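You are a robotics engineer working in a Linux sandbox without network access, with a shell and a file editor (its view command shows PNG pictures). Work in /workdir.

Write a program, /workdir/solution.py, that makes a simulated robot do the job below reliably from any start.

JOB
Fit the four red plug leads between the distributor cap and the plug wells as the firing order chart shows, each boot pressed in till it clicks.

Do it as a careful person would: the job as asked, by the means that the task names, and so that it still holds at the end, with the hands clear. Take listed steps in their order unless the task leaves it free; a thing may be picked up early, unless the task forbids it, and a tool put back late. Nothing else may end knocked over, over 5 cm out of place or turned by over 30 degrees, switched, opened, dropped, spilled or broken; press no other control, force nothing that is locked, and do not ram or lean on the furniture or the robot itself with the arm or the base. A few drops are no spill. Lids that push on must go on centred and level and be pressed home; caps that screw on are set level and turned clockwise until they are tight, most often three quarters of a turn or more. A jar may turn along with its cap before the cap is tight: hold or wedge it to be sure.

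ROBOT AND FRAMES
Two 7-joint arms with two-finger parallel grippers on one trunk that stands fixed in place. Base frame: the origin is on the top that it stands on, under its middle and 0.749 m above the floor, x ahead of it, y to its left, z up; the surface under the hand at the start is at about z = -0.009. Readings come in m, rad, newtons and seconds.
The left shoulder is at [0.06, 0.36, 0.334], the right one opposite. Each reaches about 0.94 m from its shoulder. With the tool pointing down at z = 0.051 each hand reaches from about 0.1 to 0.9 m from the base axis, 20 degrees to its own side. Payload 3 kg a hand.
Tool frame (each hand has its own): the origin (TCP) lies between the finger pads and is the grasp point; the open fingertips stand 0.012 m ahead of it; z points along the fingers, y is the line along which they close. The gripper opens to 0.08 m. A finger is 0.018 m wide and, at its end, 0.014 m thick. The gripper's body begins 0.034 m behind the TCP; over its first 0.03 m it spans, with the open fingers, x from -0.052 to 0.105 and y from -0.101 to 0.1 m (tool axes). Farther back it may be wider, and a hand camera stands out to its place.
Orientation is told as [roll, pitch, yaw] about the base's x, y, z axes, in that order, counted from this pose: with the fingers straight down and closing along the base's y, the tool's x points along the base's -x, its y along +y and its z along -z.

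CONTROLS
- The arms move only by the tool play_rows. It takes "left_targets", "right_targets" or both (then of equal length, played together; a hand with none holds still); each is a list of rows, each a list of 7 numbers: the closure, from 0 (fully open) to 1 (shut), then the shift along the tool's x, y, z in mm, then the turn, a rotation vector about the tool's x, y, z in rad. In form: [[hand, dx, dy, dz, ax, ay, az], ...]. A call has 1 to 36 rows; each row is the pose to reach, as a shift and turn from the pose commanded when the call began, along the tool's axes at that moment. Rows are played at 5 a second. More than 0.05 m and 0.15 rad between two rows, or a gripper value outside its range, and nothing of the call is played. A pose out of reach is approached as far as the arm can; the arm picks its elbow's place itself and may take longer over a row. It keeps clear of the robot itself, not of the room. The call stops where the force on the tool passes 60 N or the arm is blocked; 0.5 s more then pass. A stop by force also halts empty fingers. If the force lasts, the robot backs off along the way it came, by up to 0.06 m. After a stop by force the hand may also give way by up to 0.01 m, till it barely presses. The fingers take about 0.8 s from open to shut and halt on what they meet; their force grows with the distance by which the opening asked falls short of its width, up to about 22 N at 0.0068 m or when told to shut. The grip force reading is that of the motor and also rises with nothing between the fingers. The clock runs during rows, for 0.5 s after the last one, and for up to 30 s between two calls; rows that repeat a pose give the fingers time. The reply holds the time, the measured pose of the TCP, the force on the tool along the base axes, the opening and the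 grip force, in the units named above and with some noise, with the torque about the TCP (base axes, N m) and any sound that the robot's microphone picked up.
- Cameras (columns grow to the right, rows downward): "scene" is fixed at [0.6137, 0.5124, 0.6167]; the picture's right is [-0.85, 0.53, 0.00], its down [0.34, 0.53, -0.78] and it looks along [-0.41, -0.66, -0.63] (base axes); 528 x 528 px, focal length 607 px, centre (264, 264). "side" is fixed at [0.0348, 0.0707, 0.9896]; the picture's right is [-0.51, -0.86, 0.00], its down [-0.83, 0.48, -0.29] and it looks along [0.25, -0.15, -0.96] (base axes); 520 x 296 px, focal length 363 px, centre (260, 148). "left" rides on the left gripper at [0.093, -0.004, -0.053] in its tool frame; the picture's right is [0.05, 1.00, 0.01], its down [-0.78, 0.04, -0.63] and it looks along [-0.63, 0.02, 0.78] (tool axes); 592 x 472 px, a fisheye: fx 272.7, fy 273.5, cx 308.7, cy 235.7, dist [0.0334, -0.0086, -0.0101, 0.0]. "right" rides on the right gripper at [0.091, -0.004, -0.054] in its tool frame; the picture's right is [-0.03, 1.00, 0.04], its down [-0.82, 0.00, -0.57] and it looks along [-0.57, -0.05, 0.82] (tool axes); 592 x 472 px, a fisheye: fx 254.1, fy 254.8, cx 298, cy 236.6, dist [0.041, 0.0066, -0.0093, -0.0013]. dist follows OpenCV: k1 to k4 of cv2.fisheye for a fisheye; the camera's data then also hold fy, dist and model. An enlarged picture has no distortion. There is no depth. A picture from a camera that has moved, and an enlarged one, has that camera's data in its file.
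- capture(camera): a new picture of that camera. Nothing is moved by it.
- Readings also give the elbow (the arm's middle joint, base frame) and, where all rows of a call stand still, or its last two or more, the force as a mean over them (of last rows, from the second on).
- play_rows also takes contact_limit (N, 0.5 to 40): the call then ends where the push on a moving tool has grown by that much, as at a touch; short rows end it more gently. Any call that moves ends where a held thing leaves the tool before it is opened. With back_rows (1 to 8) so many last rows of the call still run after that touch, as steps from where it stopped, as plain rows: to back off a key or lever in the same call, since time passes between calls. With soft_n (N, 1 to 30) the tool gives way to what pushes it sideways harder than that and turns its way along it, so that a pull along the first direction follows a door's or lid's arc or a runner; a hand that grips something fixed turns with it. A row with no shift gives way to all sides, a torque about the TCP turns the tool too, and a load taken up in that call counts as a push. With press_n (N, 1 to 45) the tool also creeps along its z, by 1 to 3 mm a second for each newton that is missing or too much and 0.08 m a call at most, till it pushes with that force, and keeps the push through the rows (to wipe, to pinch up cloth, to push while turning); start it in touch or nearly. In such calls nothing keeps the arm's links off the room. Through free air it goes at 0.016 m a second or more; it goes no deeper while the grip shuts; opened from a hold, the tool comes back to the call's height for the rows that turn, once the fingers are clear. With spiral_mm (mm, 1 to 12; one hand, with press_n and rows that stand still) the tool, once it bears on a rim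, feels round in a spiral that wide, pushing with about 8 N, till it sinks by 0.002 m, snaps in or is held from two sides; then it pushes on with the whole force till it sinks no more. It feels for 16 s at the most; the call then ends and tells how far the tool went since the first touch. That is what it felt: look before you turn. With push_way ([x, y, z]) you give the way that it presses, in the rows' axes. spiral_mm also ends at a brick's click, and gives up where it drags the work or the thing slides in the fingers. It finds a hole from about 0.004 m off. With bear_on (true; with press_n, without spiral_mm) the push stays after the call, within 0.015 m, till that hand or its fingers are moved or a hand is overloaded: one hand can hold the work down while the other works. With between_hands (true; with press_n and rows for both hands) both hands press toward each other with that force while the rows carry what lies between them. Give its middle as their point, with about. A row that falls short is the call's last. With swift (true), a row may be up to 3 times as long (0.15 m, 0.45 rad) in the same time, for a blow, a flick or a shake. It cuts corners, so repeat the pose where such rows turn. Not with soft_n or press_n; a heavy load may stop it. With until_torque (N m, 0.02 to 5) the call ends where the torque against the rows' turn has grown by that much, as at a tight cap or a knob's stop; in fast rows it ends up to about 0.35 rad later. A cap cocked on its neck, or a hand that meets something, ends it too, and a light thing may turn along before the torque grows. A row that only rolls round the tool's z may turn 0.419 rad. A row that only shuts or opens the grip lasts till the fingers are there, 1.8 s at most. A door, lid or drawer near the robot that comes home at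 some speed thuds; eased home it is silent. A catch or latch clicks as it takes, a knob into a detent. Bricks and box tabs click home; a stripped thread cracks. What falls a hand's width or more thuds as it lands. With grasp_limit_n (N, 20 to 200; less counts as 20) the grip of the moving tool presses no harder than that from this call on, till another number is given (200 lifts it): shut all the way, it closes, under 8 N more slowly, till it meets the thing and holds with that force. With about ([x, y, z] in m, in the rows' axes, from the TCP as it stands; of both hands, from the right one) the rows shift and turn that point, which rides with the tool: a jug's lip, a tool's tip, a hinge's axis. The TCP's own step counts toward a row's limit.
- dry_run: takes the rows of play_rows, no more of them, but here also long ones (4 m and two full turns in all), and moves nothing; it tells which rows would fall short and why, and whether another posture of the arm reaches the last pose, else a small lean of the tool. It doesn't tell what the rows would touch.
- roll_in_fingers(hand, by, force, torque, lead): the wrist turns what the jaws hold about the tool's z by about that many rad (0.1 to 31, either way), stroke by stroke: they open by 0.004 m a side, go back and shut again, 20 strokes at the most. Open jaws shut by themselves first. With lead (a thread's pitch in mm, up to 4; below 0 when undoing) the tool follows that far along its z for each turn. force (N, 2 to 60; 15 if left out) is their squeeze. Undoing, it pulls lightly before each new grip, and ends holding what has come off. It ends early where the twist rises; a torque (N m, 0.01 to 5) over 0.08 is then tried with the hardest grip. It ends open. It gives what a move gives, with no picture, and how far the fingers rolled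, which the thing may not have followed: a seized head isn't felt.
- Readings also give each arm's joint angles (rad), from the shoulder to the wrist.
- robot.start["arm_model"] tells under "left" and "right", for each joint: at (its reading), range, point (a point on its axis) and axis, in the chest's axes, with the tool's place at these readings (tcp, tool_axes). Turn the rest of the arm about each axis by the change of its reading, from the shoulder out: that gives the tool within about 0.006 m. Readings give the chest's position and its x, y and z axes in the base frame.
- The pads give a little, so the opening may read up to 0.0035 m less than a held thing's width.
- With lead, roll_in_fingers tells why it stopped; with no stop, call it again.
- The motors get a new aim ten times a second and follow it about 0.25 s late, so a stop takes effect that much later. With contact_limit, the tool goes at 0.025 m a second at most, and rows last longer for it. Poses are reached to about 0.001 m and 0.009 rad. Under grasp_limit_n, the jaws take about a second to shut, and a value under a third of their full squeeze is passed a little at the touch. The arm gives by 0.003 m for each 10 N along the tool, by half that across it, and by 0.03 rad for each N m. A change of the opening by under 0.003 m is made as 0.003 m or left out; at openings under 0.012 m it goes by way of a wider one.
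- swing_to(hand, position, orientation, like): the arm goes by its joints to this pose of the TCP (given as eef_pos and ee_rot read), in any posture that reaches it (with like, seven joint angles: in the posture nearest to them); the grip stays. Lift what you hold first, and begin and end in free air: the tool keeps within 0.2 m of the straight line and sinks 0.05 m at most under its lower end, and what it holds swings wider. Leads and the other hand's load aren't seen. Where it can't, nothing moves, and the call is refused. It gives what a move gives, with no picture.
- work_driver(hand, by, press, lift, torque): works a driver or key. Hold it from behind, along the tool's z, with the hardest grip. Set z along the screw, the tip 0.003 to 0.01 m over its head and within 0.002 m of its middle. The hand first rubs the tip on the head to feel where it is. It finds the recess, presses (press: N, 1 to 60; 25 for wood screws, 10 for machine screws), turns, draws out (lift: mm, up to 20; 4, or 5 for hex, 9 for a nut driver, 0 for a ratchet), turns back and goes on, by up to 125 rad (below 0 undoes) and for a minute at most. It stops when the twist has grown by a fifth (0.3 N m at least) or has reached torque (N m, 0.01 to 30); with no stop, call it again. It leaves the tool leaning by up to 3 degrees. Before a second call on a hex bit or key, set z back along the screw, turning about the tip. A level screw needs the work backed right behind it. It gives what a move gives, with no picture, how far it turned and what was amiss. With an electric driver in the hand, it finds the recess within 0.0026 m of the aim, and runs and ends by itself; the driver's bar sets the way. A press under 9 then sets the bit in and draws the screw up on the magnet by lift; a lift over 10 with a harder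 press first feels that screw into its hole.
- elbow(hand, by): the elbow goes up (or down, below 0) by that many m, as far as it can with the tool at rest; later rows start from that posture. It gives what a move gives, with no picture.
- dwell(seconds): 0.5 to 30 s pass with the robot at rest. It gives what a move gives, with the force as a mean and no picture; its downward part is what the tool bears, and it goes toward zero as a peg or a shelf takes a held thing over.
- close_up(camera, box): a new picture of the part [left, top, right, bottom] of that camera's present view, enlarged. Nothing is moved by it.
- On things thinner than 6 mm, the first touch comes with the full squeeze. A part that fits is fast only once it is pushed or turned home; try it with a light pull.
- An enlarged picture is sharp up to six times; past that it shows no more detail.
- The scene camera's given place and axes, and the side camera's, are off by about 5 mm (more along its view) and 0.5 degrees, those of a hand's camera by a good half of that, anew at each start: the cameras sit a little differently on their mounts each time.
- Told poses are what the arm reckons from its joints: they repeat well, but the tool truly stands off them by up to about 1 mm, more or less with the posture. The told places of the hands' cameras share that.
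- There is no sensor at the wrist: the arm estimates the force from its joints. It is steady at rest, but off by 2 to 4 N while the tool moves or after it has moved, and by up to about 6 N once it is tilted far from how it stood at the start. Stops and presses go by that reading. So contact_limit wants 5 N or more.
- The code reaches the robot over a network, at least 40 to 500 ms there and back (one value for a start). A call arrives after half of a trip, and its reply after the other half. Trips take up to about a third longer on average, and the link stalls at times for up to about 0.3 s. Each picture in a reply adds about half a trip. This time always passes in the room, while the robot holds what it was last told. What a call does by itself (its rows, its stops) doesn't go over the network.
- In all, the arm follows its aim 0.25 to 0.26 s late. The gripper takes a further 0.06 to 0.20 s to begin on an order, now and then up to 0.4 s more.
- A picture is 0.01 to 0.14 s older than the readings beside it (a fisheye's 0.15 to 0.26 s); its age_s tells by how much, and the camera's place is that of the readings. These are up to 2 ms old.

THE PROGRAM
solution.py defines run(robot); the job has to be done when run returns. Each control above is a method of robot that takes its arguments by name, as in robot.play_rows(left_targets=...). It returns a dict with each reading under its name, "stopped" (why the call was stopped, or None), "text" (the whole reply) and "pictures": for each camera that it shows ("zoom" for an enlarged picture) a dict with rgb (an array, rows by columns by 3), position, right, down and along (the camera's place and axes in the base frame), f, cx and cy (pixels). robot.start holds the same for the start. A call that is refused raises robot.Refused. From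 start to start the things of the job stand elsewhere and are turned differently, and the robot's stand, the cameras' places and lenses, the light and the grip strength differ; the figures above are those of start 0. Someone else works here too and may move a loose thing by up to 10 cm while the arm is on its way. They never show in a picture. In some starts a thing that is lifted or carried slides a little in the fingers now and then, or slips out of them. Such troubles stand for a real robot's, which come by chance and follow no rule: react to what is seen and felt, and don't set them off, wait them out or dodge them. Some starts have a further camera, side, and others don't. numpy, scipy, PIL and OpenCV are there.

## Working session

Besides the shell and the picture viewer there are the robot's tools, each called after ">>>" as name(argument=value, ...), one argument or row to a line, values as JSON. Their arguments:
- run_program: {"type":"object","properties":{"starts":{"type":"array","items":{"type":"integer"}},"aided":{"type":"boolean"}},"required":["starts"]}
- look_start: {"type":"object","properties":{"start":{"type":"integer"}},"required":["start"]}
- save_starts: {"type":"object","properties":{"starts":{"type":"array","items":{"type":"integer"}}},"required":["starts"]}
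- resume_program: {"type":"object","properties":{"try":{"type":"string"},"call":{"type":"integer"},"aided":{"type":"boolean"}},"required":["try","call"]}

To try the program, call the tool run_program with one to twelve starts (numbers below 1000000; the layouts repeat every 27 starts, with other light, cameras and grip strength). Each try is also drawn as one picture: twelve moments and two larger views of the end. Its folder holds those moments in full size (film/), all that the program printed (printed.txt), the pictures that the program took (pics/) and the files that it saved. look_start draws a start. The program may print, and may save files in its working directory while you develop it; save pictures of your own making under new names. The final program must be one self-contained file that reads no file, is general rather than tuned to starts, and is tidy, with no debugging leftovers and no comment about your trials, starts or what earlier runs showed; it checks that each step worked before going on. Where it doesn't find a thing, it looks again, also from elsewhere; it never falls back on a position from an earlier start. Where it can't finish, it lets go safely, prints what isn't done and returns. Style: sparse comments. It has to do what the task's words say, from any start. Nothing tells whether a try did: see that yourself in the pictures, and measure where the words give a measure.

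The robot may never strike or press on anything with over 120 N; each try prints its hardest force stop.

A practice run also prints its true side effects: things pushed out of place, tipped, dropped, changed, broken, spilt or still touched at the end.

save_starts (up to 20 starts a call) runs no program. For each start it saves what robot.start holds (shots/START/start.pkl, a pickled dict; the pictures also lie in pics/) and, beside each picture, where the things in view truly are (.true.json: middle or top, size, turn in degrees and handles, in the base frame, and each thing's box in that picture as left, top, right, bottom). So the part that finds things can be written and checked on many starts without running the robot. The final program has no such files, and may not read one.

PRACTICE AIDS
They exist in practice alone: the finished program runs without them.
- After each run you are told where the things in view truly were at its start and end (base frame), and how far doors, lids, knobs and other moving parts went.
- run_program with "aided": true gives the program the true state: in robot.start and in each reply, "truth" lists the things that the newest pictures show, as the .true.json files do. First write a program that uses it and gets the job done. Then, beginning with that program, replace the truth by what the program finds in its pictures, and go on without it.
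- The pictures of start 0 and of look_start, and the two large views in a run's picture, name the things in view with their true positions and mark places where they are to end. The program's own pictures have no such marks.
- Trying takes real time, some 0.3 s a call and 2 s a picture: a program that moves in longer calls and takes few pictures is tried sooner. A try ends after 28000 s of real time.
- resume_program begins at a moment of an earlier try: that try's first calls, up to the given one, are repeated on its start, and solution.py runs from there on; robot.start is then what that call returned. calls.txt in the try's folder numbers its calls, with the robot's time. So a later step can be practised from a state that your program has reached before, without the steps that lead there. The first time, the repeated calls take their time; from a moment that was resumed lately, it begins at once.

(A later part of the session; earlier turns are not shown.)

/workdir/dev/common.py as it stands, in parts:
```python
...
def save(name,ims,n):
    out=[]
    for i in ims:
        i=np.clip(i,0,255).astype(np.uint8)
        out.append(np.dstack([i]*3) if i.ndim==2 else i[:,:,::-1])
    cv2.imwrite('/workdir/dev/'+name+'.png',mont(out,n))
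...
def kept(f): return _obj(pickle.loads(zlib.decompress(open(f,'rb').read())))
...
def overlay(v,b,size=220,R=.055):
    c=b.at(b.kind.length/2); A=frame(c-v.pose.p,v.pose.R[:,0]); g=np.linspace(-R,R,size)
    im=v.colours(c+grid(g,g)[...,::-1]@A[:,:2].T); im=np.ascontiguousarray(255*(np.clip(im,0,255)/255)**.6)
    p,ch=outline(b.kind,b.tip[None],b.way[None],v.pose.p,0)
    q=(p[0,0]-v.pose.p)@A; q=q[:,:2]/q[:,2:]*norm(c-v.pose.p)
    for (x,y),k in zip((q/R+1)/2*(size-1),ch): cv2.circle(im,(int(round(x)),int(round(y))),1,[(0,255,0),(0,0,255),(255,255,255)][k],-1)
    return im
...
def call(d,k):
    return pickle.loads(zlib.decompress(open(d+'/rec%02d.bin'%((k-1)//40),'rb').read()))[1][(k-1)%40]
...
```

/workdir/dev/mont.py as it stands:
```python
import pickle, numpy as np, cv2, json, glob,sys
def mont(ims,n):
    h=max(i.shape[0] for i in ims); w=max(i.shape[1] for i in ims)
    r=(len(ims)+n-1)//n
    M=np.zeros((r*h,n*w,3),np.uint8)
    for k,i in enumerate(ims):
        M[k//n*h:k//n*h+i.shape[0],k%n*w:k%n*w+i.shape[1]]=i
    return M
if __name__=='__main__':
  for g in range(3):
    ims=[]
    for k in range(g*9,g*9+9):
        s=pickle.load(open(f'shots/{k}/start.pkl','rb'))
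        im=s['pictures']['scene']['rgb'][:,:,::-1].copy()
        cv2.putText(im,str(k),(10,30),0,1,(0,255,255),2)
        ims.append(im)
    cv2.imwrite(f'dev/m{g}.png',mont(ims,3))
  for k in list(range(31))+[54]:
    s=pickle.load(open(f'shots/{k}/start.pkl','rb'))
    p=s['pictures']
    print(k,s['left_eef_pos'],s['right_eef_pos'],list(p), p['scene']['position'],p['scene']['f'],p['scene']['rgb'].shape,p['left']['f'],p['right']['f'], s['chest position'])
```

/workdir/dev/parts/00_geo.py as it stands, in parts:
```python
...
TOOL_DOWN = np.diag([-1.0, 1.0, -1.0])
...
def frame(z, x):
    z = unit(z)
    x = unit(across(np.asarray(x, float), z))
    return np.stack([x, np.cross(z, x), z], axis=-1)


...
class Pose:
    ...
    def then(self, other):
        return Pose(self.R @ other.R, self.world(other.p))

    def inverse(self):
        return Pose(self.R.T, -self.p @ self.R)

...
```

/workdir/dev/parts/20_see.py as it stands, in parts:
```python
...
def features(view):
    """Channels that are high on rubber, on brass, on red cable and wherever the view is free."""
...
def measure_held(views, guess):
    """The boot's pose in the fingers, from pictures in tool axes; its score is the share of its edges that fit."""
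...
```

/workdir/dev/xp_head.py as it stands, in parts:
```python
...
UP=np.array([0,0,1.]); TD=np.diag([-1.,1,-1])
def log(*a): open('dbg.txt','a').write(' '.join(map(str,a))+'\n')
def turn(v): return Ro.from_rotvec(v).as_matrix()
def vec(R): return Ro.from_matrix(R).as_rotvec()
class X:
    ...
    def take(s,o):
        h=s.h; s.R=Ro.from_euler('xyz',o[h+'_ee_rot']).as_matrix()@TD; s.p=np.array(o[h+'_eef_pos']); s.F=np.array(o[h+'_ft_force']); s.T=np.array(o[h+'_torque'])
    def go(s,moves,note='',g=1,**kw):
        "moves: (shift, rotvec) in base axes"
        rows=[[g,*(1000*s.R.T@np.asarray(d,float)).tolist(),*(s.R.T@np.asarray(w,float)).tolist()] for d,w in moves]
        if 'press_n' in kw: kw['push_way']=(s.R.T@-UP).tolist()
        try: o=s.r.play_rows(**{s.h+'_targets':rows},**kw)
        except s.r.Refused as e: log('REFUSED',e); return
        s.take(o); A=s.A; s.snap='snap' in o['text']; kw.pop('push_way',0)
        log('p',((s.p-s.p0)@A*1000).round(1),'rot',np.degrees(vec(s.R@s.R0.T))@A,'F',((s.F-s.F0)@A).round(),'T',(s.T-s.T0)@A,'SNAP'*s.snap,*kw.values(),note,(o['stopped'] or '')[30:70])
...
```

View /workdir/dev/v.png

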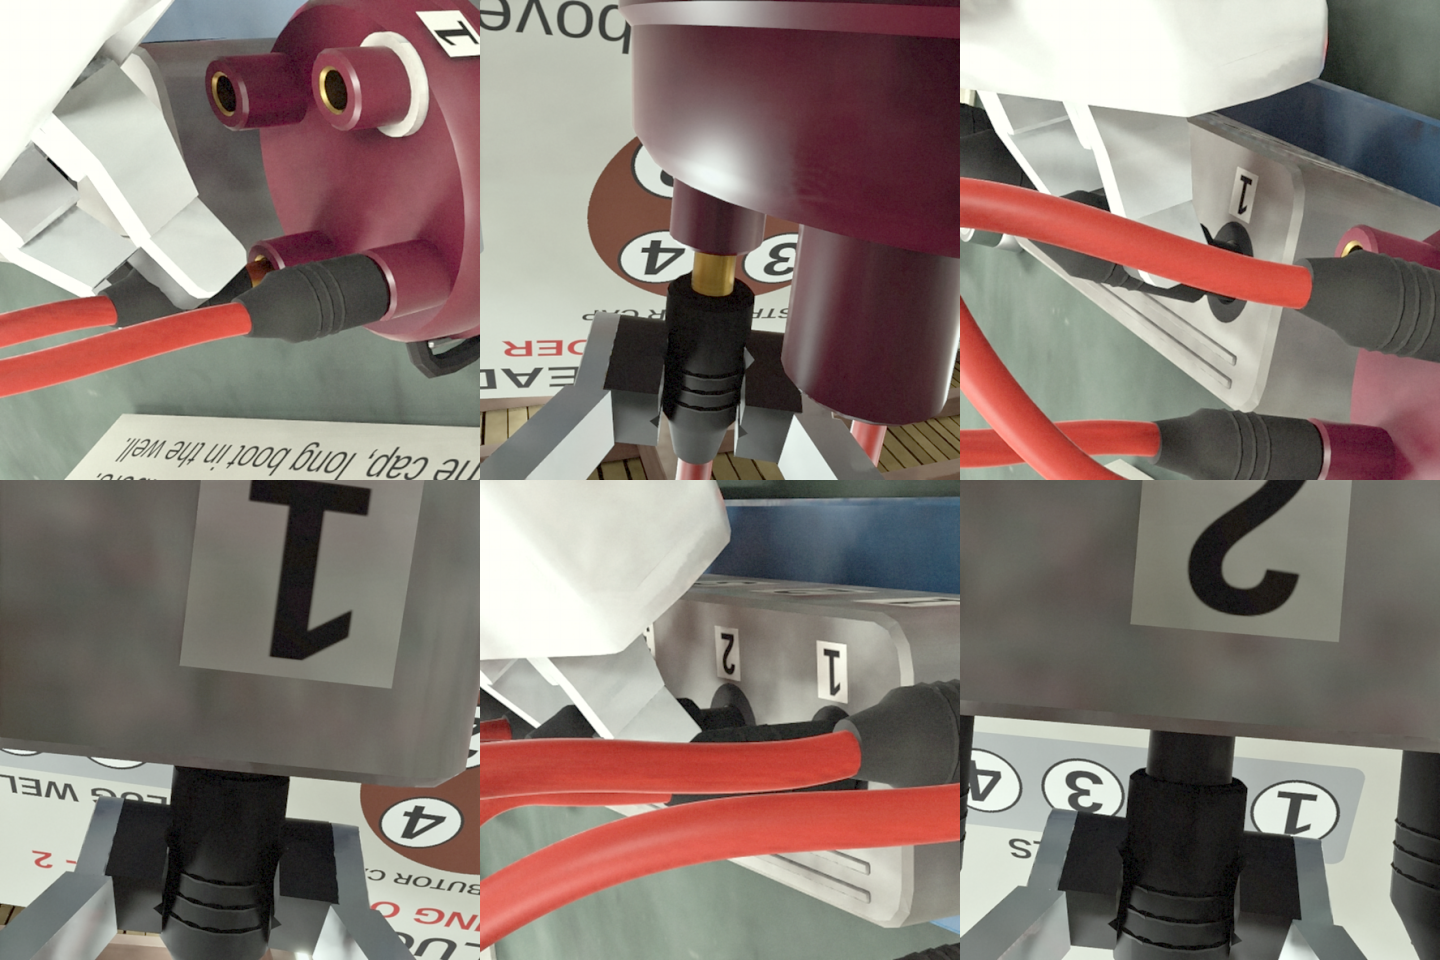

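```bash
cd /workdir && cat dev/xp_head.py; grep -E "^#(477|483) " runs/017_start17/dbg.txt | cut -c1-120; grep -nE "86[0-9]\.|87[0-9]\." runs/017_start17/calls.txt | cut -c1-110 | head -12; cat dev/c21.py
```

```text
import numpy as np
from scipy.spatial.transform import Rotation as Ro
np.set_printoptions(precision=2,suppress=True,linewidth=200)
UP=np.array([0,0,1.]); TD=np.diag([-1.,1,-1])
def log(*a): open('dbg.txt','a').write(' '.join(map(str,a))+'\n')
def turn(v): return Ro.from_rotvec(v).as_matrix()
def vec(R): return Ro.from_matrix(R).as_rotvec()
class X:
    def __init__(s,robot,h):
        s.r,s.h=robot,h; s.take(robot.start); s.R0,s.p0,s.F0,s.T0=s.R,s.p,s.F,s.T
        x=s.R[:,2]*[1,1,0]; x/=np.linalg.norm(x); s.A=np.column_stack([x,np.cross(UP,x),UP]); s.snap=False
    def take(s,o):
        h=s.h; s.R=Ro.from_euler('xyz',o[h+'_ee_rot']).as_matrix()@TD; s.p=np.array(o[h+'_eef_pos']); s.F=np.array(o[h+'_ft_force']); s.T=np.array(o[h+'_torque'])
    def go(s,moves,note='',g=1,**kw):
        "moves: (shift, rotvec) in base axes"
        rows=[[g,*(1000*s.R.T@np.asarray(d,float)).tolist(),*(s.R.T@np.asarray(w,float)).tolist()] for d,w in moves]
        if 'press_n' in kw: kw['push_way']=(s.R.T@-UP).tolist()
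        try: o=s.r.play_rows(**{s.h+'_targets':rows},**kw)
        except s.r.Refused as e: log('REFUSED',e); return
        s.take(o); A=s.A; s.snap='snap' in o['text']; kw.pop('push_way',0)
        log('p',((s.p-s.p0)@A*1000).round(1),'rot',np.degrees(vec(s.R@s.R0.T))@A,'F',((s.F-s.F0)@A).round(),'T',(s.T-s.T0)@A,'SNAP'*s.snap,*kw.values(),note,(o['stopped'] or '')[30:70])
Z=np.zeros(3)
#477 play_rows right 863.3 [0.3852, 0.019, 0.1025] F [-1.9, 0.1, 1.5] w 0.019 q [-0.56  1.32  1.27  2.65 -2.7   1.52  1.
#483 play_rows right 876.6 [0.3843, 0.0205, 0.0943] F [-0.5, -5.1, 42.7] w 0.019 q [-0.52  1.3   1.25  2.64 -2.71  1.53 
475:475 863.3 s play_rows
476:476 865.5 s play_rows
477:477 867.7 s play_rows
478:478 869.9 s play_rows
479:479 872.1 s play_rows
480:480 874.4 s play_rows
481:481 876.6 s play_rows
482:482 878.8 s play_rows
exec(open('/workdir/dev/common.py').read())
np.set_printoptions(precision=2,suppress=True)
for a in sys.argv[1:]:
    d,k0,k1=a.split(':'); d='runs/'+d; k0=int(k0); k1=int(k1); ref=None; print(a)
    cache={}
    for k in range(k0,k1+1):
        f=(k-1)//40
        if f not in cache: cache[f]=pickle.loads(zlib.decompress(open(d+'/rec%02d.bin'%f,'rb').read()))[1]
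        n,kw,o=cache[f][(k-1)%40]
        if n!='play_rows': continue
        h='left' if 'left_targets' in kw else 'right'
        R=Rotation.from_euler('xyz',o[h+'_ee_rot']).as_matrix()@TOOL_DOWN; p=np.array(o[h+'_eef_pos']); F=np.array(o[h+'_ft_force']); T=np.array(o[h+'_torque'])
        if ref is None: ref=(R,p,F,T); A=frame(UP,heading_of(Pose(R,p)))
        print(k,'p',(p-ref[1])@A*1000,'rot',np.degrees(turn_of(R@ref[0].T))@A,'F',((F-ref[2])@A).round(1),'T',(T-ref[3])@A,'snap' if 'snap' in o['text'] else '',{a:b for a,b in kw.items() if 'targets' not in a and a!='push_way'})
```

```bash
cd /workdir && (cat dev/xp_head.py; cat <<'E'
def run(robot):
    x=X(robot,'right'); x.F0=x.T0=Z
    def pic(): robot.close_up(camera='right',box=[240,130,360,250])
    pic()
    for k in range(5):
        back=vec(x.R0@x.R.T)
        x.go([(Z,back+UP*.1*np.sin(t)) for t in np.linspace(0,2*np.pi,9)[1:]]+[(Z,back)],'twist',press_n=45)
        if x.snap: break
    pic()
E
) > solution.py
```

```text
(no output)
```

>>> resume_program(
  try="017_start17",
  call=481,
  aided=true,
)

```text
start 17: the program ran to its end; ended at 876 s after 7 calls; force stops 1, the hardest at 60 N; side effects: ig lead2 is still touched; picture: runs/018_start17/film.png
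truly, at the start (base frame, m): plug lead middle [0.145, -0.081, 0.003]; short lead boot middle [0.068, 0.124, 0.005], turned 20.0 degrees; long lead boot middle [0.226, -0.298, 0.008], turned 20.0 degrees; plug lead middle [0.216, -0.01, 0.003]; short lead boot middle [0.171, 0.204, 0.005], turned 12.0 degrees; long lead boot middle [0.263, -0.237, 0.008], turned 12.0 degrees; plug lead middle [0.278, -0.091, 0.003]; short lead boot middle [0.237, 0.124, 0.005], turned 11.0 degrees; long lead boot middle [0.322, -0.319, 0.008], turned 11.0 degrees; plug lead middle [0.31, 0.05, 0.003]; short lead boot middle [0.261, 0.263, 0.005], turned 13.0 degrees; long lead boot middle [0.361, -0.177, 0.008], turned 13.0 degrees; firing order chart middle [0.572, 0.096, 0.131], turned -71.0 degrees; shimmed tappet middle [0.52, -0.326, 0.011], turned -79.0 degrees; camshaft middle [0.46, -0.465, 0.036], turned -168.0 degrees; shimmed tappet middle [0.409, -0.377, 0.011], turned -97.0 degrees
truly, at the end (base frame, m): plug lead middle [0.144, -0.081, 0.003]; short lead boot middle [0.069, 0.124, 0.005], turned 19.0 degrees; long lead boot middle [0.226, -0.298, 0.008], turned 20.0 degrees; plug lead middle [0.38, 0.036, 0.151]; short lead boot middle [0.385, 0.158, 0.091], turned 61.0 degrees; long lead boot middle [0.412, -0.078, 0.066], turned 168.0 degrees; plug lead middle [0.388, 0.016, 0.16]; short lead boot middle [0.394, 0.116, 0.095], turned 49.0 degrees; long lead boot middle [0.422, -0.127, 0.083], turned -62.0 degrees; plug lead middle [0.16, 0.131, 0.005]; short lead boot middle [0.299, 0.285, 0.005], turned -55.0 degrees; long lead boot middle [0.154, -0.071, 0.008], turned 23.0 degrees; firing order chart middle [0.572, 0.096, 0.131], turned -71.0 degrees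; shimmed tappet middle [0.52, -0.326, 0.011], turned -79.0 degrees; shimmed tappet middle [0.409, -0.377, 0.011], turned -97.0 degrees; shimmed tappet middle [0.34, -0.405, 0.011], turned -67.0 degrees
```

```bash
cd /workdir && cat runs/018_start17/dbg.txt; grep -nE "^(PLAN 1 |PRESS)|^#12[0-9] " runs/017_start17/dbg.txt | sed -n 5,22p | cut -c1-110; sed -n 119,124p runs/017_start17/calls.txt; cat runs/015_start1/dbg.txt runs/016_start1/dbg.txt | cut -c1-130
```

```text
p [ 1.   0.2 -0.2] rot [-0.91  0.09  0.08] F [ 0. -3. 45.] T [-0.24 -0.23 -0.49]  45 twist 
p [ 1.   0.2 -0.2] rot [-0.48 -0.27 -0.15] F [-2. -5. 48.] T [-0.17 -0.25 -0.28]  45 twist 
p [ 0.9 -0.   0. ] rot [ 0.34  0.2  -0.1 ] F [ 0. -7. 43.] T [-0.04  0.04 -0.26]  45 twist 
p [ 1.1  0.1 -0.1] rot [-0.37  0.08  0.21] F [ 0. -2. 43.] T [-0.16 -0.17 -0.36]  45 twist 
p [ 1.   0.1 -0.1] rot [ 0.16 -0.1  -0.04] F [ 1. -6. 45.] T [-0.18 -0.14 -0.25]  45 twist 
106:PRESS 4 heard: snap [ 1.7 -0.2  3.4] [-0.1  0.6] [3. 1. 2.]
137:PLAN 1 h2 long [-0.114 -0.14   0.04 ] [-0.38 -0.6  -0.71] l c2.3 g0.0 sl50 ro0 sk0 az57 #99
161:#120 close_up right [418, 120, 508, 210]
163:#121 play_rows left 204.6 [0.4093, -0.0842, 0.1207] F [1.7, -0.5, 0.3] w 0.02 q [ 0.32  1.13  1.12  1.58 -
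164:#122 play_rows left 210.8 [0.4102, -0.0833, 0.1044] F [1.0, -0.2, 1.1] w 0.02 q [ 0.34  1.14  1.08  1.56 -
165:PRESS0  [ 0.9 -0.7 20.4]
166:#123 play_rows left 213.0 [0.4098, -0.0829, 0.0988] F [0.0, 2.2, 9.5] w 0.02 q [ 0.34  1.15  1.07  1.57 -1
167:PRESS 14  [ 1.1 -0.2 14.8] [-0.  -0.4] [2. 3. 9.]
168:#124 play_rows left 215.2 [0.41, -0.0829, 0.0977] F [-1.6, 5.5, 21.7] w 0.02 q [ 0.34  1.15  1.07  1.57 -1
169:PRESS 21  [ 1.2 -0.3 13.7] [ 0.1 -0.2] [ 4.  5. 21.]
170:#125 play_rows left 217.4 [0.4098, -0.0828, 0.0929] F [0.7, 3.3, 21.5] w 0.02 q [ 0.34  1.15  1.06  1.57 -
171:PRESS 27  [ 1.2 -0.1  8.9] [-0.2 -0.3] [ 3.  2. 21.]
172:#126 play_rows left 219.7 [0.4098, -0.0825, 0.0918] F [-1.5, 4.6, 33.7] w 0.02 q [ 0.34  1.15  1.06  1.58 
173:PRESS 33  [ 1.5 -0.   7.8] [-0.1  0.3] [ 4.  5. 33.]
174:#127 play_rows left 221.9 [0.4099, -0.0827, 0.0847] F [-0.3, 3.5, 32.6] w 0.02 q [ 0.35  1.16  1.05  1.57 
175:PRESS 39 heard: snap [ 1.4 -0.2  0.7] [-0.   0.1] [ 3.  3. 32.]
176:#128 play_rows left 224.1 [0.4097, -0.0825, 0.0847] F [6.1, -6.2, 3.0] w 0.02 q [ 0.34  1.16  1.05  1.58 -
177:PRESS 4 heard: snap [1.5 0.1 0.7] [-0.3  0.3] [-4. -6.  3.]
119 199.7 s close_up
120 199.8 s close_up
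121 204.6 s play_rows
122 210.8 s play_rows
123 213.0 s play_rows
124 215.2 s play_rows
p [ -0.7  -0.7 -21.6] rot [-0.49 -0.01 -0.  ] F [ 0. -2. -0.] T [ 0.11 -0.02  0.14]  12 4   it sank and bears again, or is held fr
p [ -0.8  -1.  -21.6] rot [0. 0. 0.] F [ 1. -2.  1.] T [ 0.12 -0.04  0.17]  5  
p [ -0.9  -1.2 -21.7] rot [ 0.11 -0.17 -0.04] F [0. 0. 7.] T [ 0.21 -0.07  0.18]  12  
p [ -1.3  -1.3 -22.2] rot [ 0.18 -0.51 -0.06] F [-1.  1. 15.] T [ 0.24 -0.17  0.17]  20  
p [ -0.8  -0.7 -26.6] rot [-0.11 -0.    0.09] F [-1.  1. 17.] T [ 0.21 -0.2   0.15]  26  
p [ -0.7  -1.  -33. ] rot [-0.    0.17 -0.  ] F [-1.  2. 20.] T [ 0.2  -0.23  0.12]  30  
p [ -0.4  -1.1 -34.7] rot [0.07 0.12 0.09] F [-1.  4. 27.] T [ 0.16 -0.11  0.11] SNAP 33  
ERR [2.5, 0, 0]
p [ 0.4 -2.3  0.3] rot [2.15 0.08 0.07] F [-0. -1. -1.] T [ 0.09 -0.06 -0.02]   
p [ 0.5 -2.3  0.2] rot [ 2.46  0.06 -0.21] F [-1. -0. -1.] T [ 0.03 -0.19 -0.04]   
p [ -0.5  -3.2 -15.3] rot [ 2.46  0.06 -0.21] F [ 1. -2.  0.] T [ 0.07 -0.08  0.16]  12 4   it sank and bears again, or is held fr
p [ -0.7  -3.2 -15.4] rot [ 2.56 -0.18 -0.3 ] F [ 1. -0.  8.] T [ 0.15 -0.1   0.18]  12 [0.11 0.23 0.  ] 
p [ -0.2  -3.3 -15.7] rot [ 2.66  0.45 -0.17] F [-3.  3. 16.] T [-0.13 -0.14  0.09]  20 [0.13 0.22 0.  ] 
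p [ -0.4  -2.9 -16.9] rot [ 2.34  0.35 -0.29] F [-4.  4. 20.] T [-0.03 -0.23  0.08]  27 [-0.3   0.06  0.  ] 
p [ -0.7  -2.9 -18.2] rot [ 2.11  0.07 -0.38] F [-3.  2. 27.] T [-0.12 -0.3   0.07]  33 [-0.23 -0.04  0.  ] 
p [ -0.7  -2.4 -20.6] rot [ 1.8   0.26 -0.39] F [-2.  3. 34.] T [-0.08 -0.51  0.04]  39 [-0.26 -0.08  0.  ] 
p [ -0.9  -2.3 -22.7] rot [ 1.65  0.03 -0.45] F [-2.  4. 40.] T [-0.11 -0.53  0.03]  45 [-0.26 -0.2   0.  ] 
p [ -0.9  -2.  -24.2] rot [ 1.16 -0.01 -0.63] F [-2.  2. 40.] T [-0.06 -0.28  0.04]  45 [-0.35 -0.22  0.  ] 
p [ -0.6  -1.8 -24.8] rot [ 1.16 -0.01 -0.63] F [-1.  1. 40.] T [-0.06 -0.29  0.04]  45 [-0.18  0.05  0.  ] 
p [ -0.7  -1.6 -32.5] rot [ 0.84 -0.   -0.29] F [-1.  0. 33.] T [ 0.06 -0.25  0.01]  45 [-0.15  0.06  0.  ] 
p [ -0.7  -1.3 -34.6] rot [ 0.74 -0.12 -0.37] F [-1.  2. 41.] T [-0.   -0.17  0.01] SNAP 45 [0.01 0.11 0.  ] 
  pull 4 [ -0.3  -1.3 -34.6] [ 2. -6.  0.] None
  pull -8 [ -0.4  -1.4 -34.6] [  4.  -6. -11.] None
  pull -15 [ -0.5  -1.5 -34.5] [  2.  -7. -19.] None
  pull -21 [ -0.7  -1.5 -34.5] [  2.  -5. -24.] None
  pull -27 [ -0.7  -1.4 -34.4] [  1.  -3. -29.] None
  pull -33 [ -0.8  -1.6 -27.3] [ -3.   1. -29.] None
  pull -39 [-0.9 -2.6  1.2] [ 1. -1.  0.] None
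ERR [0, 2.5, 0]
p [ 1.1 -0.2 -1.1] rot [0.35 2.69 0.27] F [-0. -1.  0.] T [ 0.03 -0.04  0.  ]   
p [ 2.2  0.9 -0.2] rot [-0.16  2.58 -0.24] F [1. 0. 0.] T [-0.03 -0.02 -0.12]   
p [  0.9  -0.4 -16. ] rot [-0.45  1.89 -0.31] F [-1. -2.  1.] T [ 0.08 -0.29  0.22]  12 4   it sank and bears again, or is held fr
p [  1.2  -1.5 -16.1] rot [ 0.51  2.   -0.29] F [-1.  1. 10.] T [ 0.19 -0.24  0.22]  12 [ 0.2  -0.34  0.  ] 
p [  0.6  -1.6 -21.4] rot [ 0.68  1.49 -0.24] F [-0.  3. 16.] T [ 0.2  -0.14  0.26]  20 [ 0.2  -0.24  0.  ] 
p [  0.5  -1.3 -22.8] rot [ 0.36  1.32 -0.35] F [-0.  4. 24.] T [ 0.27 -0.16  0.29]  27 [ 0.13 -0.09  0.  ] 
p [  0.3  -1.2 -28.3] rot [ 0.39  1.43 -0.42] F [ 1. -0. 23.] T [ 0.17 -0.32  0.29]  33 [ 0.14 -0.08  0.  ] 
p [  0.2  -1.4 -29.8] rot [ 0.72  1.2  -0.48] F [-1.  5. 34.] T [ 0.12 -0.37  0.28]  39 [ 0.21 -0.19  0.  ] 
p [  0.1  -1.2 -34.4] rot [ 0.65  1.2  -0.62] F [-2.  3. 36.] T [ 0.12 -0.36  0.32] SNAP 45 [-0.06 -0.26  0.  ] 
  pull 4 [  0.3  -1.2 -34.3] [-0. -5.  1.] None
  pull -8 [  0.3  -1.2 -34.3] [  2.  -4. -13.] None
  pull -15 [  0.3  -1.2 -34.3] [  3.  -6. -20.] None
  pull -21 [  0.2  -1.3 -34.3] [ -3.   0. -26.] None
  pull -27 [ -0.   -1.4 -34.2] [ -3.   1. -29.] None
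  pull -33 [  0.1  -1.4 -34.1] [ -3.   1. -36.] None
  pull -39 [  0.2  -1.3 -33.8] [ -1.  -2. -42.] None
  pull -45 [  0.1  -1.5 -32.6] [ -1.  -5. -47.] None
ERR [-2, -2, 0]
p [-4.6  1.  12.3] rot [-1.24 -2.94 -0.44] F [-0. -1. -1.] T [ 0.08 -0.15  0.03]   
p [-1.6  0.7  0.1] rot [-2.4  -1.98  0.08] F [-1. -2. -1.] T [ 0.19 -0.17  0.26]   
p [ -2.2   0.6 -14.9] rot [-1.62 -1.53 -0.02] F [-1. -0. -2.] T [ 0.03 -0.17 -0.02]  12 4   it sank and bears again, or is held fr
p [ -2.7   0.6 -15.1] rot [-1.62 -2.22 -0.02] F [-1. -1.  9.] T [ 0.34 -0.13  0.04]  12 [-0.25 -0.01  0.  ] 
p [ -2.4   0.7 -15.9] rot [-1.77 -1.94 -0.25] F [-1. -1. 16.] T [ 0.56 -0.04 -0.02]  20 [0.11 0.07 0.  ] 
p [ -2.4   0.5 -16.8] rot [-1.57 -1.93 -0.15] F [-1. -0. 22.] T [ 0.65  0.03 -0.01]  27 [0.32 0.19 0.  ] 
p [ -2.1   0.4 -17.6] rot [-1.55 -1.47  0.02] F [-1.  0. 27.] T [ 0.67 -0.01  0.04]  33 [0.38 0.3  0.  ] 
p [ -1.8  -0.  -19.9] rot [-1.26 -1.23 -0.2 ] F [-1.  1. 33.] T [ 0.5  -0.02  0.02]  39 [0.39 0.26 0.  ] 
p [ -1.7  -0.1 -22.3] rot [-0.92 -1.22 -0.43] F [-2. -1. 40.] T [ 0.36 -0.11  0.11]  45 [0.16 0.27 0.  ] 
p [ -1.2  -0.4 -24.2] rot [-0.87 -0.47 -0.22] F [-1. -0. 40.] T [ 0.18 -0.21  0.1 ]  45 [0.12 0.19 0.  ] 
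p [ -1.1  -0.5 -32.9] rot [-0.38 -0.4  -0.27] F [-2. -1. 32.] T [ 0.11 -0.42  0.21]  45 [-0.09  0.1   0.  ] 
p [ -1.   -0.6 -34.7] rot [-0.31 -0.4  -0.29] F [-1. -1. 40.] T [ 0.21 -0.32  0.25] SNAP 45 [-0.12 -0.18  0.  ] 
  pull 4 [ -0.5  -0.3 -34.6] [ 3. -8.  0.] None
  pull -8 [ -0.7  -0.2 -34.6] [  3.  -8. -12.] None
  pull -15 [ -0.7  -0.4 -34.6] [  2.  -6. -18.] None
  pull -21 [ -0.9  -0.4 -34.6] [  2.  -4. -22.] None
  pull -27 [ -0.9  -0.3 -34.6] [  3.  -6. -28.] None
  pull -33 [ -0.9  -0.4 -34.4] [  2.  -4. -36.] None
  pull -39 [ -1.1  -0.5 -34. ] [  0.  -5. -41.] None
  pull -45 [ -1.1  -0.6 -33.4] [  2.  -4. -46.] None
```

```bash
cd /workdir && (cat dev/xp_head.py; cat <<'E'
def run(robot):
    x=X(robot,'left'); tip=-UP*.054
    def trial(err,kind):
        log('ERR',err,kind)
        w=x.A@np.radians(err); R1=turn(w)@x.R0
        for _ in range(2):
            d=x.p0-np.cross(w,tip)-x.p; b=vec(R1@x.R.T); x.go([(d*s,b*s) for s in(.3,.6,1,1)])
        x.go([(Z,Z)]*11,press_n=12,spiral_mm=4)
        for f in (14,21,27,33,39,45,45,45):
            b=vec(R1@x.R.T); L=-UP*.04; sh=.00013*(x.F-x.F0)*[1,1,0]-np.cross(b,L)
            T=np.linspace(0,2*np.pi,11)[1:]
            if kind=='twist': rows=[(sh,b+UP*.1*np.sin(t)) for t in T]
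            else:
                W=[.03*np.array([np.cos(t),np.sin(t),0]) for t in T]; rows=[(sh-np.cross(v,L),b+v) for v in W]
            x.go(rows+[(sh,b)]*2,press_n=f)
            if x.snap: break
        for f in (4,-10,-20,-30,-36,-42,-45,-45,-45):
            b=vec(x.R0@x.R.T)
            rows=[[1,0,0,0,*(x.R.T@(b+UP*.1*np.sin(t))).tolist()] for t in T]
            x.take(robot.play_rows(left_targets=rows,press_n=abs(f),push_way=(x.R.T@-UP*np.sign(f)).tolist()))
            if x.p[2]>x.p0[2]-.004: break
        log('out at',f,(x.p-x.p0)*1000)
        return x.p[2]>x.p0[2]-.004
    trial([2,0,0],'twist') and trial([2,0,0],'cone') and trial([0,0,0],'twist')
E
) > solution.py
```

```text
(no output)
```

>>> resume_program(
  try="017_start17",
  call=121,
  aided=true,
)

```text
start 17: the program ran to its end; ended at 260 s after 20 calls; force stops 0; side effects: ig lead2 well is still touched; picture: runs/019_start17/film.png
truly, at the start (base frame, m): plug lead middle [0.145, -0.081, 0.003]; short lead boot middle [0.068, 0.124, 0.005], turned 20.0 degrees; long lead boot middle [0.226, -0.298, 0.008], turned 20.0 degrees; plug lead middle [0.216, -0.01, 0.003]; short lead boot middle [0.171, 0.204, 0.005], turned 12.0 degrees; long lead boot middle [0.263, -0.237, 0.008], turned 12.0 degrees; plug lead middle [0.278, -0.091, 0.003]; short lead boot middle [0.237, 0.124, 0.005], turned 11.0 degrees; long lead boot middle [0.322, -0.319, 0.008], turned 11.0 degrees; plug lead middle [0.31, 0.05, 0.003]; short lead boot middle [0.261, 0.263, 0.005], turned 13.0 degrees; long lead boot middle [0.361, -0.177, 0.008], turned 13.0 degrees; firing order chart middle [0.572, 0.096, 0.131], turned -71.0 degrees; shimmed tappet middle [0.52, -0.326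, 0.011], turned -79.0 degrees; camshaft middle [0.46, -0.465, 0.036], turned -168.0 degrees; shimmed tappet middle [0.409, -0.377, 0.011], turned -97.0 degrees
truly, at the end (base frame, m): plug lead middle [0.145, -0.081, 0.003]; short lead boot middle [0.068, 0.124, 0.005], turned 20.0 degrees; long lead boot middle [0.226, -0.298, 0.008], turned 20.0 degrees; plug lead middle [0.403, 0.041, 0.194]; short lead boot middle [0.385, 0.157, 0.091], turned 63.0 degrees; long lead boot middle [0.411, -0.077, 0.079], turned 176.0 degrees; plug lead middle [0.278, -0.091, 0.003]; short lead boot middle [0.237, 0.124, 0.005], turned 11.0 degrees; long lead boot middle [0.322, -0.319, 0.008], turned 11.0 degrees; plug lead middle [0.31, 0.05, 0.003]; short lead boot middle [0.261, 0.263, 0.005], turned 13.0 degrees; long lead boot middle [0.361, -0.177, 0.008], turned 13.0 degrees; firing order chart middle [0.572, 0.096, 0.131], turned -71.0 degrees; shimmed tappet middle [0.52, -0.326, 0.011], turned -79.0 degrees; shimmed tappet middle [0.409, -0.377, 0.011], turned -97.0 degrees; shimmed tappet middle [0.34, -0.405, 0.011], turned -67.0 degrees
```

```bash
cd /workdir && cat runs/019_start17/dbg.txt | cut -c1-120
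```

```text
ERR [2, 0, 0] twist
p [ 0.5 -2.1 -0.3] rot [ 1.8   0.11 -0.05] F [ 0.  0. -1.] T [-0.01 -0.04 -0.06]   
p [-0.  -1.8  0.5] rot [ 2.11 -0.03 -0.05] F [-1.  0. -1.] T [ 0.02 -0.13 -0.02]   
p [  0.8  -1.6 -16.7] rot [ 1.72 -1.2   0.13] F [0. 1. 0.] T [-0.09 -0.24 -0.04]  12 4   it sank and bears again, or is 
p [  1.3  -1.5 -18.9] rot [ 1.83 -0.41 -0.13] F [ 5.  5. 14.] T [-0.04 -0.46 -0.15]  14  
p [  1.1  -1.6 -21. ] rot [ 1.58 -0.38  0.25] F [ 3.  5. 21.] T [-0.24 -0.5  -0.04]  21  
p [  1.2  -1.4 -22.7] rot [ 1.53 -0.15 -0.13] F [ 1.  4. 25.] T [-0.46 -0.68 -0.06]  27  
p [  0.5  -1.4 -24.3] rot [ 1.81 -0.12 -0.41] F [ 3.  8. 33.] T [-0.67 -0.75 -0.35]  33  
p [  1.   -0.8 -26. ] rot [1.61 0.42 0.36] F [ 3.  5. 38.] T [-0.56 -0.51 -0.06]  39  
p [  0.8  -0.8 -28.3] rot [ 2.   -0.03 -0.41] F [ 3.  5. 43.] T [-0.74 -0.33 -0.05]  45  
p [  0.4  -0.8 -31. ] rot [1.94 0.1  0.13] F [ 5.  7. 45.] T [-0.73 -0.31 -0.13]  45  
p [  0.8  -0.5 -33.7] rot [1.88 0.28 0.03] F [ 2.  4. 44.] T [-0.73 -0.26  0.06]  45  
out at -45 [  0.2   3.2 -23.7]
```

```bash
cd /workdir && python3 dev/c21.py 017_start17:476:502 017_start17:900:926 017_start17:981:989 | cut -c1-130 | sed -E 's/ +/ /g' | awk 'NR<16||NR>21&&NR<43||NR>48'; python3 - <<'E'
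exec(open('/workdir/dev/common.py').read())
for k in (475,899,980):
    v,h,s,p=kept('runs/017_start17/held%03d.bin'%k); print(s.tip,s.way,np.cross(s.tip,s.way),s.tip@s.way,s.kind)
E
```

```text
017_start17:476:502
476 p [0. 0. 0.] rot [0. 0. 0.] F [0. 0. 0.] T [0. 0. 0.] {'contact_limit': 20}
477 p [ 0.76 -0.88 -16.6 ] rot [ 1.48 -0.12 -0.08] F [ 0.1 2.7 -3. ] T [-0.11 -0.23 -0.28] {'press_n': 12, 'spiral_mm': 4}
478 p [ 0.15 0.79 -17.1 ] rot [-0.2 -0.7 0.01] F [ 0.8 -1.6 8.8] T [-0.04 -0.26 -0.01] {'press_n': 14}
479 p [ 0.37 0.82 -22.2 ] rot [-0.26 -0.82 0.03] F [-2.4 -1.8 15.1] T [-0.14 -0.2 -0.03] {'press_n': 21}
480 p [ 0.63 0.64 -23.2 ] rot [-0.15 -0.58 0.22] F [-2.2 -3.2 20.7] T [-0.12 -0.3 0.01] {'press_n': 27}
481 p [ 0.35 0.41 -23.4 ] rot [ 0.17 -0.97 0.19] F [ 1.6 -2.1 30.3] T [-0.15 -0.08 -0.05] {'press_n': 33}
482 p [ 0.37 0.82 -24.4 ] rot [-0.05 -0.75 0.37] F [-0.2 -2.2 35.6] T [-0.18 -0.19 -0.08] {'press_n': 39}
483 p [ 0.37 0.82 -24.8 ] rot [ 0.01 -0.75 0.35] F [-0.1 -2.7 38.2] T [-0.17 -0.13 -0.09] {'press_n': 45}
484 p [ 0.57 0.45 -25.7 ] rot [-0.11 -0.7 0.27] F [-0.4 -3.5 40.7] T [-0.02 -0.22 -0.07] {'press_n': 45}
485 p [ 0.6 0.54 -26.3 ] rot [ 0.01 -0.75 0.35] F [ 1.5 -0.3 39.6] T [ 0.02 -0.27 -0.04] {'press_n': 45}
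486 p [ 0.63 0.64 -26.8 ] rot [-0.12 -0.58 0.1 ] F [ 1.2 -0.4 40. ] T [ 0.1 -0.36 -0.04] {'press_n': 45}
487 p [ 0.66 0.73 -27.5 ] rot [-0.1 -0.46 0.09] F [-0.2 0.5 39.2] T [ 0.11 -0.36 -0.04] {'press_n': 45}
488 p [ 0.53 0.67 -28.1 ] rot [ 0.07 -0.68 0.33] F [ 1.7 -0.1 40.7] T [ 0.03 -0.36 -0.06] {'press_n': 45}
489 p [ 1.67 0.61 -28.1 ] rot [0.08 0.86 0.08] F [1.2 4.2 1. ] T [ 0.14 -0.53 -0.14] {'press_n': 4}
496 p [ 0.53 0.67 -27.8 ] rot [-0.05 -0.69 0.03] F [ -2. 1. -34.1] T [ 0.03 0.17 -0.27] {'press_n': 28}
497 p [ 0.6 0.54 -27.6 ] rot [ 0.01 -0.69 0.12] F [ -1.1 -0.5 -38.9] T [ 0.05 0.18 -0.23] {'press_n': 34}
498 p [ 0.47 0.79 -26.9 ] rot [ 0.03 -1.09 0.07] F [ 0.1 3.5 -43.4] T [ 0.13 0.39 -0.26] {'press_n': 40}
501 p [-1.75 1.41 46. ] rot [-0.26 -2.2 0.05] F [ 2.2 0.4 -5.6] T [ 0.08 -0.21 -0.39] {'contact_limit': 20}
017_start17:900:926
900 p [0. 0. 0.] rot [0. 0. 0.] F [0. 0. 0.] T [0. 0. 0.] {'contact_limit': 20}
901 p [ -0.27 -1.17 -16.4 ] rot [ 1.02 -1.32 0.18] F [ 1.1 2.1 -0.5] T [-0.01 -0.34 -0.09] {'press_n': 12, 'spiral_mm': 4}
902 p [ 0.22 0.35 -20.2 ] rot [-0.64 -0.55 0.34] F [ 0.5 -0.5 5. ] T [ 0.01 -0.29 0.06] {'press_n': 14}
903 p [ 0.22 0.35 -23.1 ] rot [-0.62 -0.95 0.38] F [-0.1 -3. 17.3] T [-0.07 -0.29 0.05] {'press_n': 21}
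904 p [ 0.03 0.1 -23.9 ] rot [-0.54 -0.96 0.47] F [-1.9 -3.4 26.2] T [-0.03 -0.28 0.05] {'press_n': 27}
905 p [ -0.22 -0.35 -24.1 ] rot [-0.05 -1.26 0.57] F [-0.6 -1.8 30.5] T [-0.02 -0.47 -0.01] {'press_n': 33}
906 p [ -0.06 -0.51 -24.6 ] rot [ 0.11 -1.67 0.51] F [ 2.1 -3.5 37.5] T [ 0.05 -0.33 0.07] {'press_n': 39}
907 p [ -0.06 -0.51 -24.9 ] rot [ 0.15 -1.67 0.67] F [ 0.4 -3.5 40.6] T [ 0.03 -0.32 0.07] {'press_n': 45}
908 p [ -0.03 -0.41 -25.3 ] rot [ 0.09 -1.49 0.58] F [ 2.1 -0.7 43. ] T [-0.03 -0.25 0.09] {'press_n': 45}
909 p [ -0.12 -0.38 -26. ] rot [ 0.08 -1.49 0.46] F [ 2.2 -0.1 40.8] T [-0.01 -0.29 0.08] {'press_n': 45}
910 p [ -0.12 -0.7 -26.8 ] rot [ 0.12 -1.5 0.62] F [ 0.4 0.4 42.9] T [-0.02 -0.29 0.08] {'press_n': 45}
911 p [ 0.07 -0.44 -27.4 ] rot [ 0.12 -1.5 0.62] F [ 0.6 0.4 43.2] T [-0.03 -0.28 0.08] {'press_n': 45}
912 p [ 0.01 -0.63 -28.2 ] rot [ 0.26 -1.62 0.51] F [ 0.9 1.4 40.7] T [-0.19 -0.23 0.09] {'press_n': 45}
913 p [ 1.4 -0.56 -28.3 ] rot [0.09 0.46 0.66] F [-1.3 3.1 1.4] T [ 0.21 -0.69 0.09] {'press_n': 4}
914 p [ 1.01 -0.12 -28.4 ] rot [-0.45 -0.27 0.39] F [-0.8 1.3 -5.6] T [ 0.35 -0.31 0.13] {'press_n': 4}
915 p [ 0.22 -0.28 -28.4 ] rot [-0.3 -1.31 0.49] F [ 3.7 5.2 -11.2] T [ 0.22 -0.09 0.13] {'press_n': 10}
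922 p [ 0.1 -0.35 -25.3 ] rot [-0.29 -1.94 0.31] F [ -2. -0.8 -44.2] T [-0.06 0.05 0.04] {'press_n': 40}
925 p [-2.41 0.36 46.5 ] rot [-0.06 -3.21 0.38] F [ 1.3 0. -4.5] T [ 0.01 -0.26 -0.06] {'contact_limit': 20}
017_start17:981:989
981 p [0. 0. 0.] rot [0. 0. 0.] F [0. 0. 0.] T [0. 0. 0.] {'contact_limit': 20}
982 p [ -0.79 -0.16 -15.2 ] rot [ 0.43 -1.44 0.11] F [ 3.6 0.9 -0.8] T [-0.08 0.02 -0.01] {'press_n': 12, 'spiral_mm': 4}
983 p [ 0.19 0.57 -15. ] rot [-0.12 -0.23 0.27] F [ 0.9 -0.1 6.8] T [ 0. -0.05 0.06] {'press_n': 14}
984 p [ 0.37 1.14 -21.1 ] rot [-0.81 0.12 -0.09] F [ 1.6 -2.5 9.5] T [ 0.18 -0.15 0.26] {'press_n': 21}
985 p [ 0.09 0.92 -22.3 ] rot [-0.46 -0.28 0.18] F [ 0.7 -4.1 23.2] T [ 0. -0.06 0.14] {'press_n': 27}
986 p [ 0.16 0.16 -22.7 ] rot [ 0.31 -0.12 0.34] F [ 0.7 -3.5 28.3] T [-0.05 -0.16 -0.02] {'press_n': 33}
987 p [ 0.51 -0.06 -28.4 ] rot [ 0.27 0.17 -0.05] F [ 0.3 -1.9 27.9] T [ 0.01 -0.21 0. ] {'press_n': 39}
988 p [ 0.48 -0.15 -35.6 ] rot [ 0.5 -0.01 0.15] F [ 2. -1.4 34.3] T [ 0.1 -0.39 0.05] snap {'press_n': 45}
989 p [ 0.91 0.54 -35.3 ] rot [-0.23 0.8 0.26] F [ 0.9 0.2 -1. ] T [ 0.34 -0.41 0.04] {'press_n': 4}
[0.0416 0.001  0.0344] [0.8435 0.0213 0.5368] [-0.0002  0.0067  0.    ] 0.05359761976529313 Kind(name='long', chamfer=np.float64(0.002119475698866201), plug=np.float64(0.033699663611972595), body=np.float64(0.06549179909496561), length=np.float64(0.07630112515918323), tip_radius=np.float64(0.006146479526711982), plug_radius=np.float64(0.007630112515918323), radius=np.float64(0.010703352279274315), cone_radius=np.float64(0.010173483354557764), root_radius=np.float64(0.004238951397732402))
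[ 0.038  -0.0009  0.0386] [ 0.7661 -0.0156  0.6425] [0.     0.0052 0.0001] 0.053925955800599897 Kind(name='long', chamfer=np.float64(0.002119475698866201), plug=np.float64(0.033699663611972595), body=np.float64(0.06549179909496561), length=np.float64(0.07630112515918323), tip_radius=np.float64(0.006146479526711982), plug_radius=np.float64(0.007630112515918323), radius=np.float64(0.010703352279274315), cone_radius=np.float64(0.010173483354557764), root_radius=np.float64(0.004238951397732402))
[0.039  0.0003 0.0425] [0.743  0.0008 0.6693] [ 0.0002  0.0054 -0.0002] 0.057433744956286406 Kind(name='long', chamfer=np.float64(0.002119475698866201), plug=np.float64(0.033699663611972595), body=np.float64(0.06549179909496561), length=np.float64(0.07630112515918323), tip_radius=np.float64(0.006146479526711982), plug_radius=np.float64(0.007630112515918323), radius=np.float64(0.010703352279274315), cone_radius=np.float64(0.010173483354557764), root_radius=np.float64(0.004238951397732402))
```

```bash
cd /workdir && python3 - <<'E'
exec(open('/workdir/dev/common.py').read())
d='runs/017_start17'; ims=[]
for k,f,c in ((475,498,498),(899,922,922)):
    v0,h,s,p=kept(d+'/held%03d.bin'%k); V=kept(d+'/fail%03d.bin'%f); o=call(d,c)[2]
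    P=Pose(Rotation.from_euler('xyz',o['right_ee_rot']).as_matrix()@TOOL_DOWN,np.array(o['right_eef_pos']))
    for v in V: features(v); v.pose=P.inverse().then(v.pose)
    t=measure_held(V[1:],s); A=frame(s.way,[0,1,0]); print(t.score,(t.middle-s.middle)@A*1000,np.degrees(t.way@A)[:2])
    ims+=[overlay(v0[1],s,330,.045),overlay(V[1],s,330,.045)]
save('v',ims,4)
E
```

```text
0.17067758634700977 [-0.459   0.1245  0.2397] [-0.2113 -0.3648]
0.15889180317420545 [-0.0061  0.2613 -0.1273] [ 0.3119 -0.2324]
```

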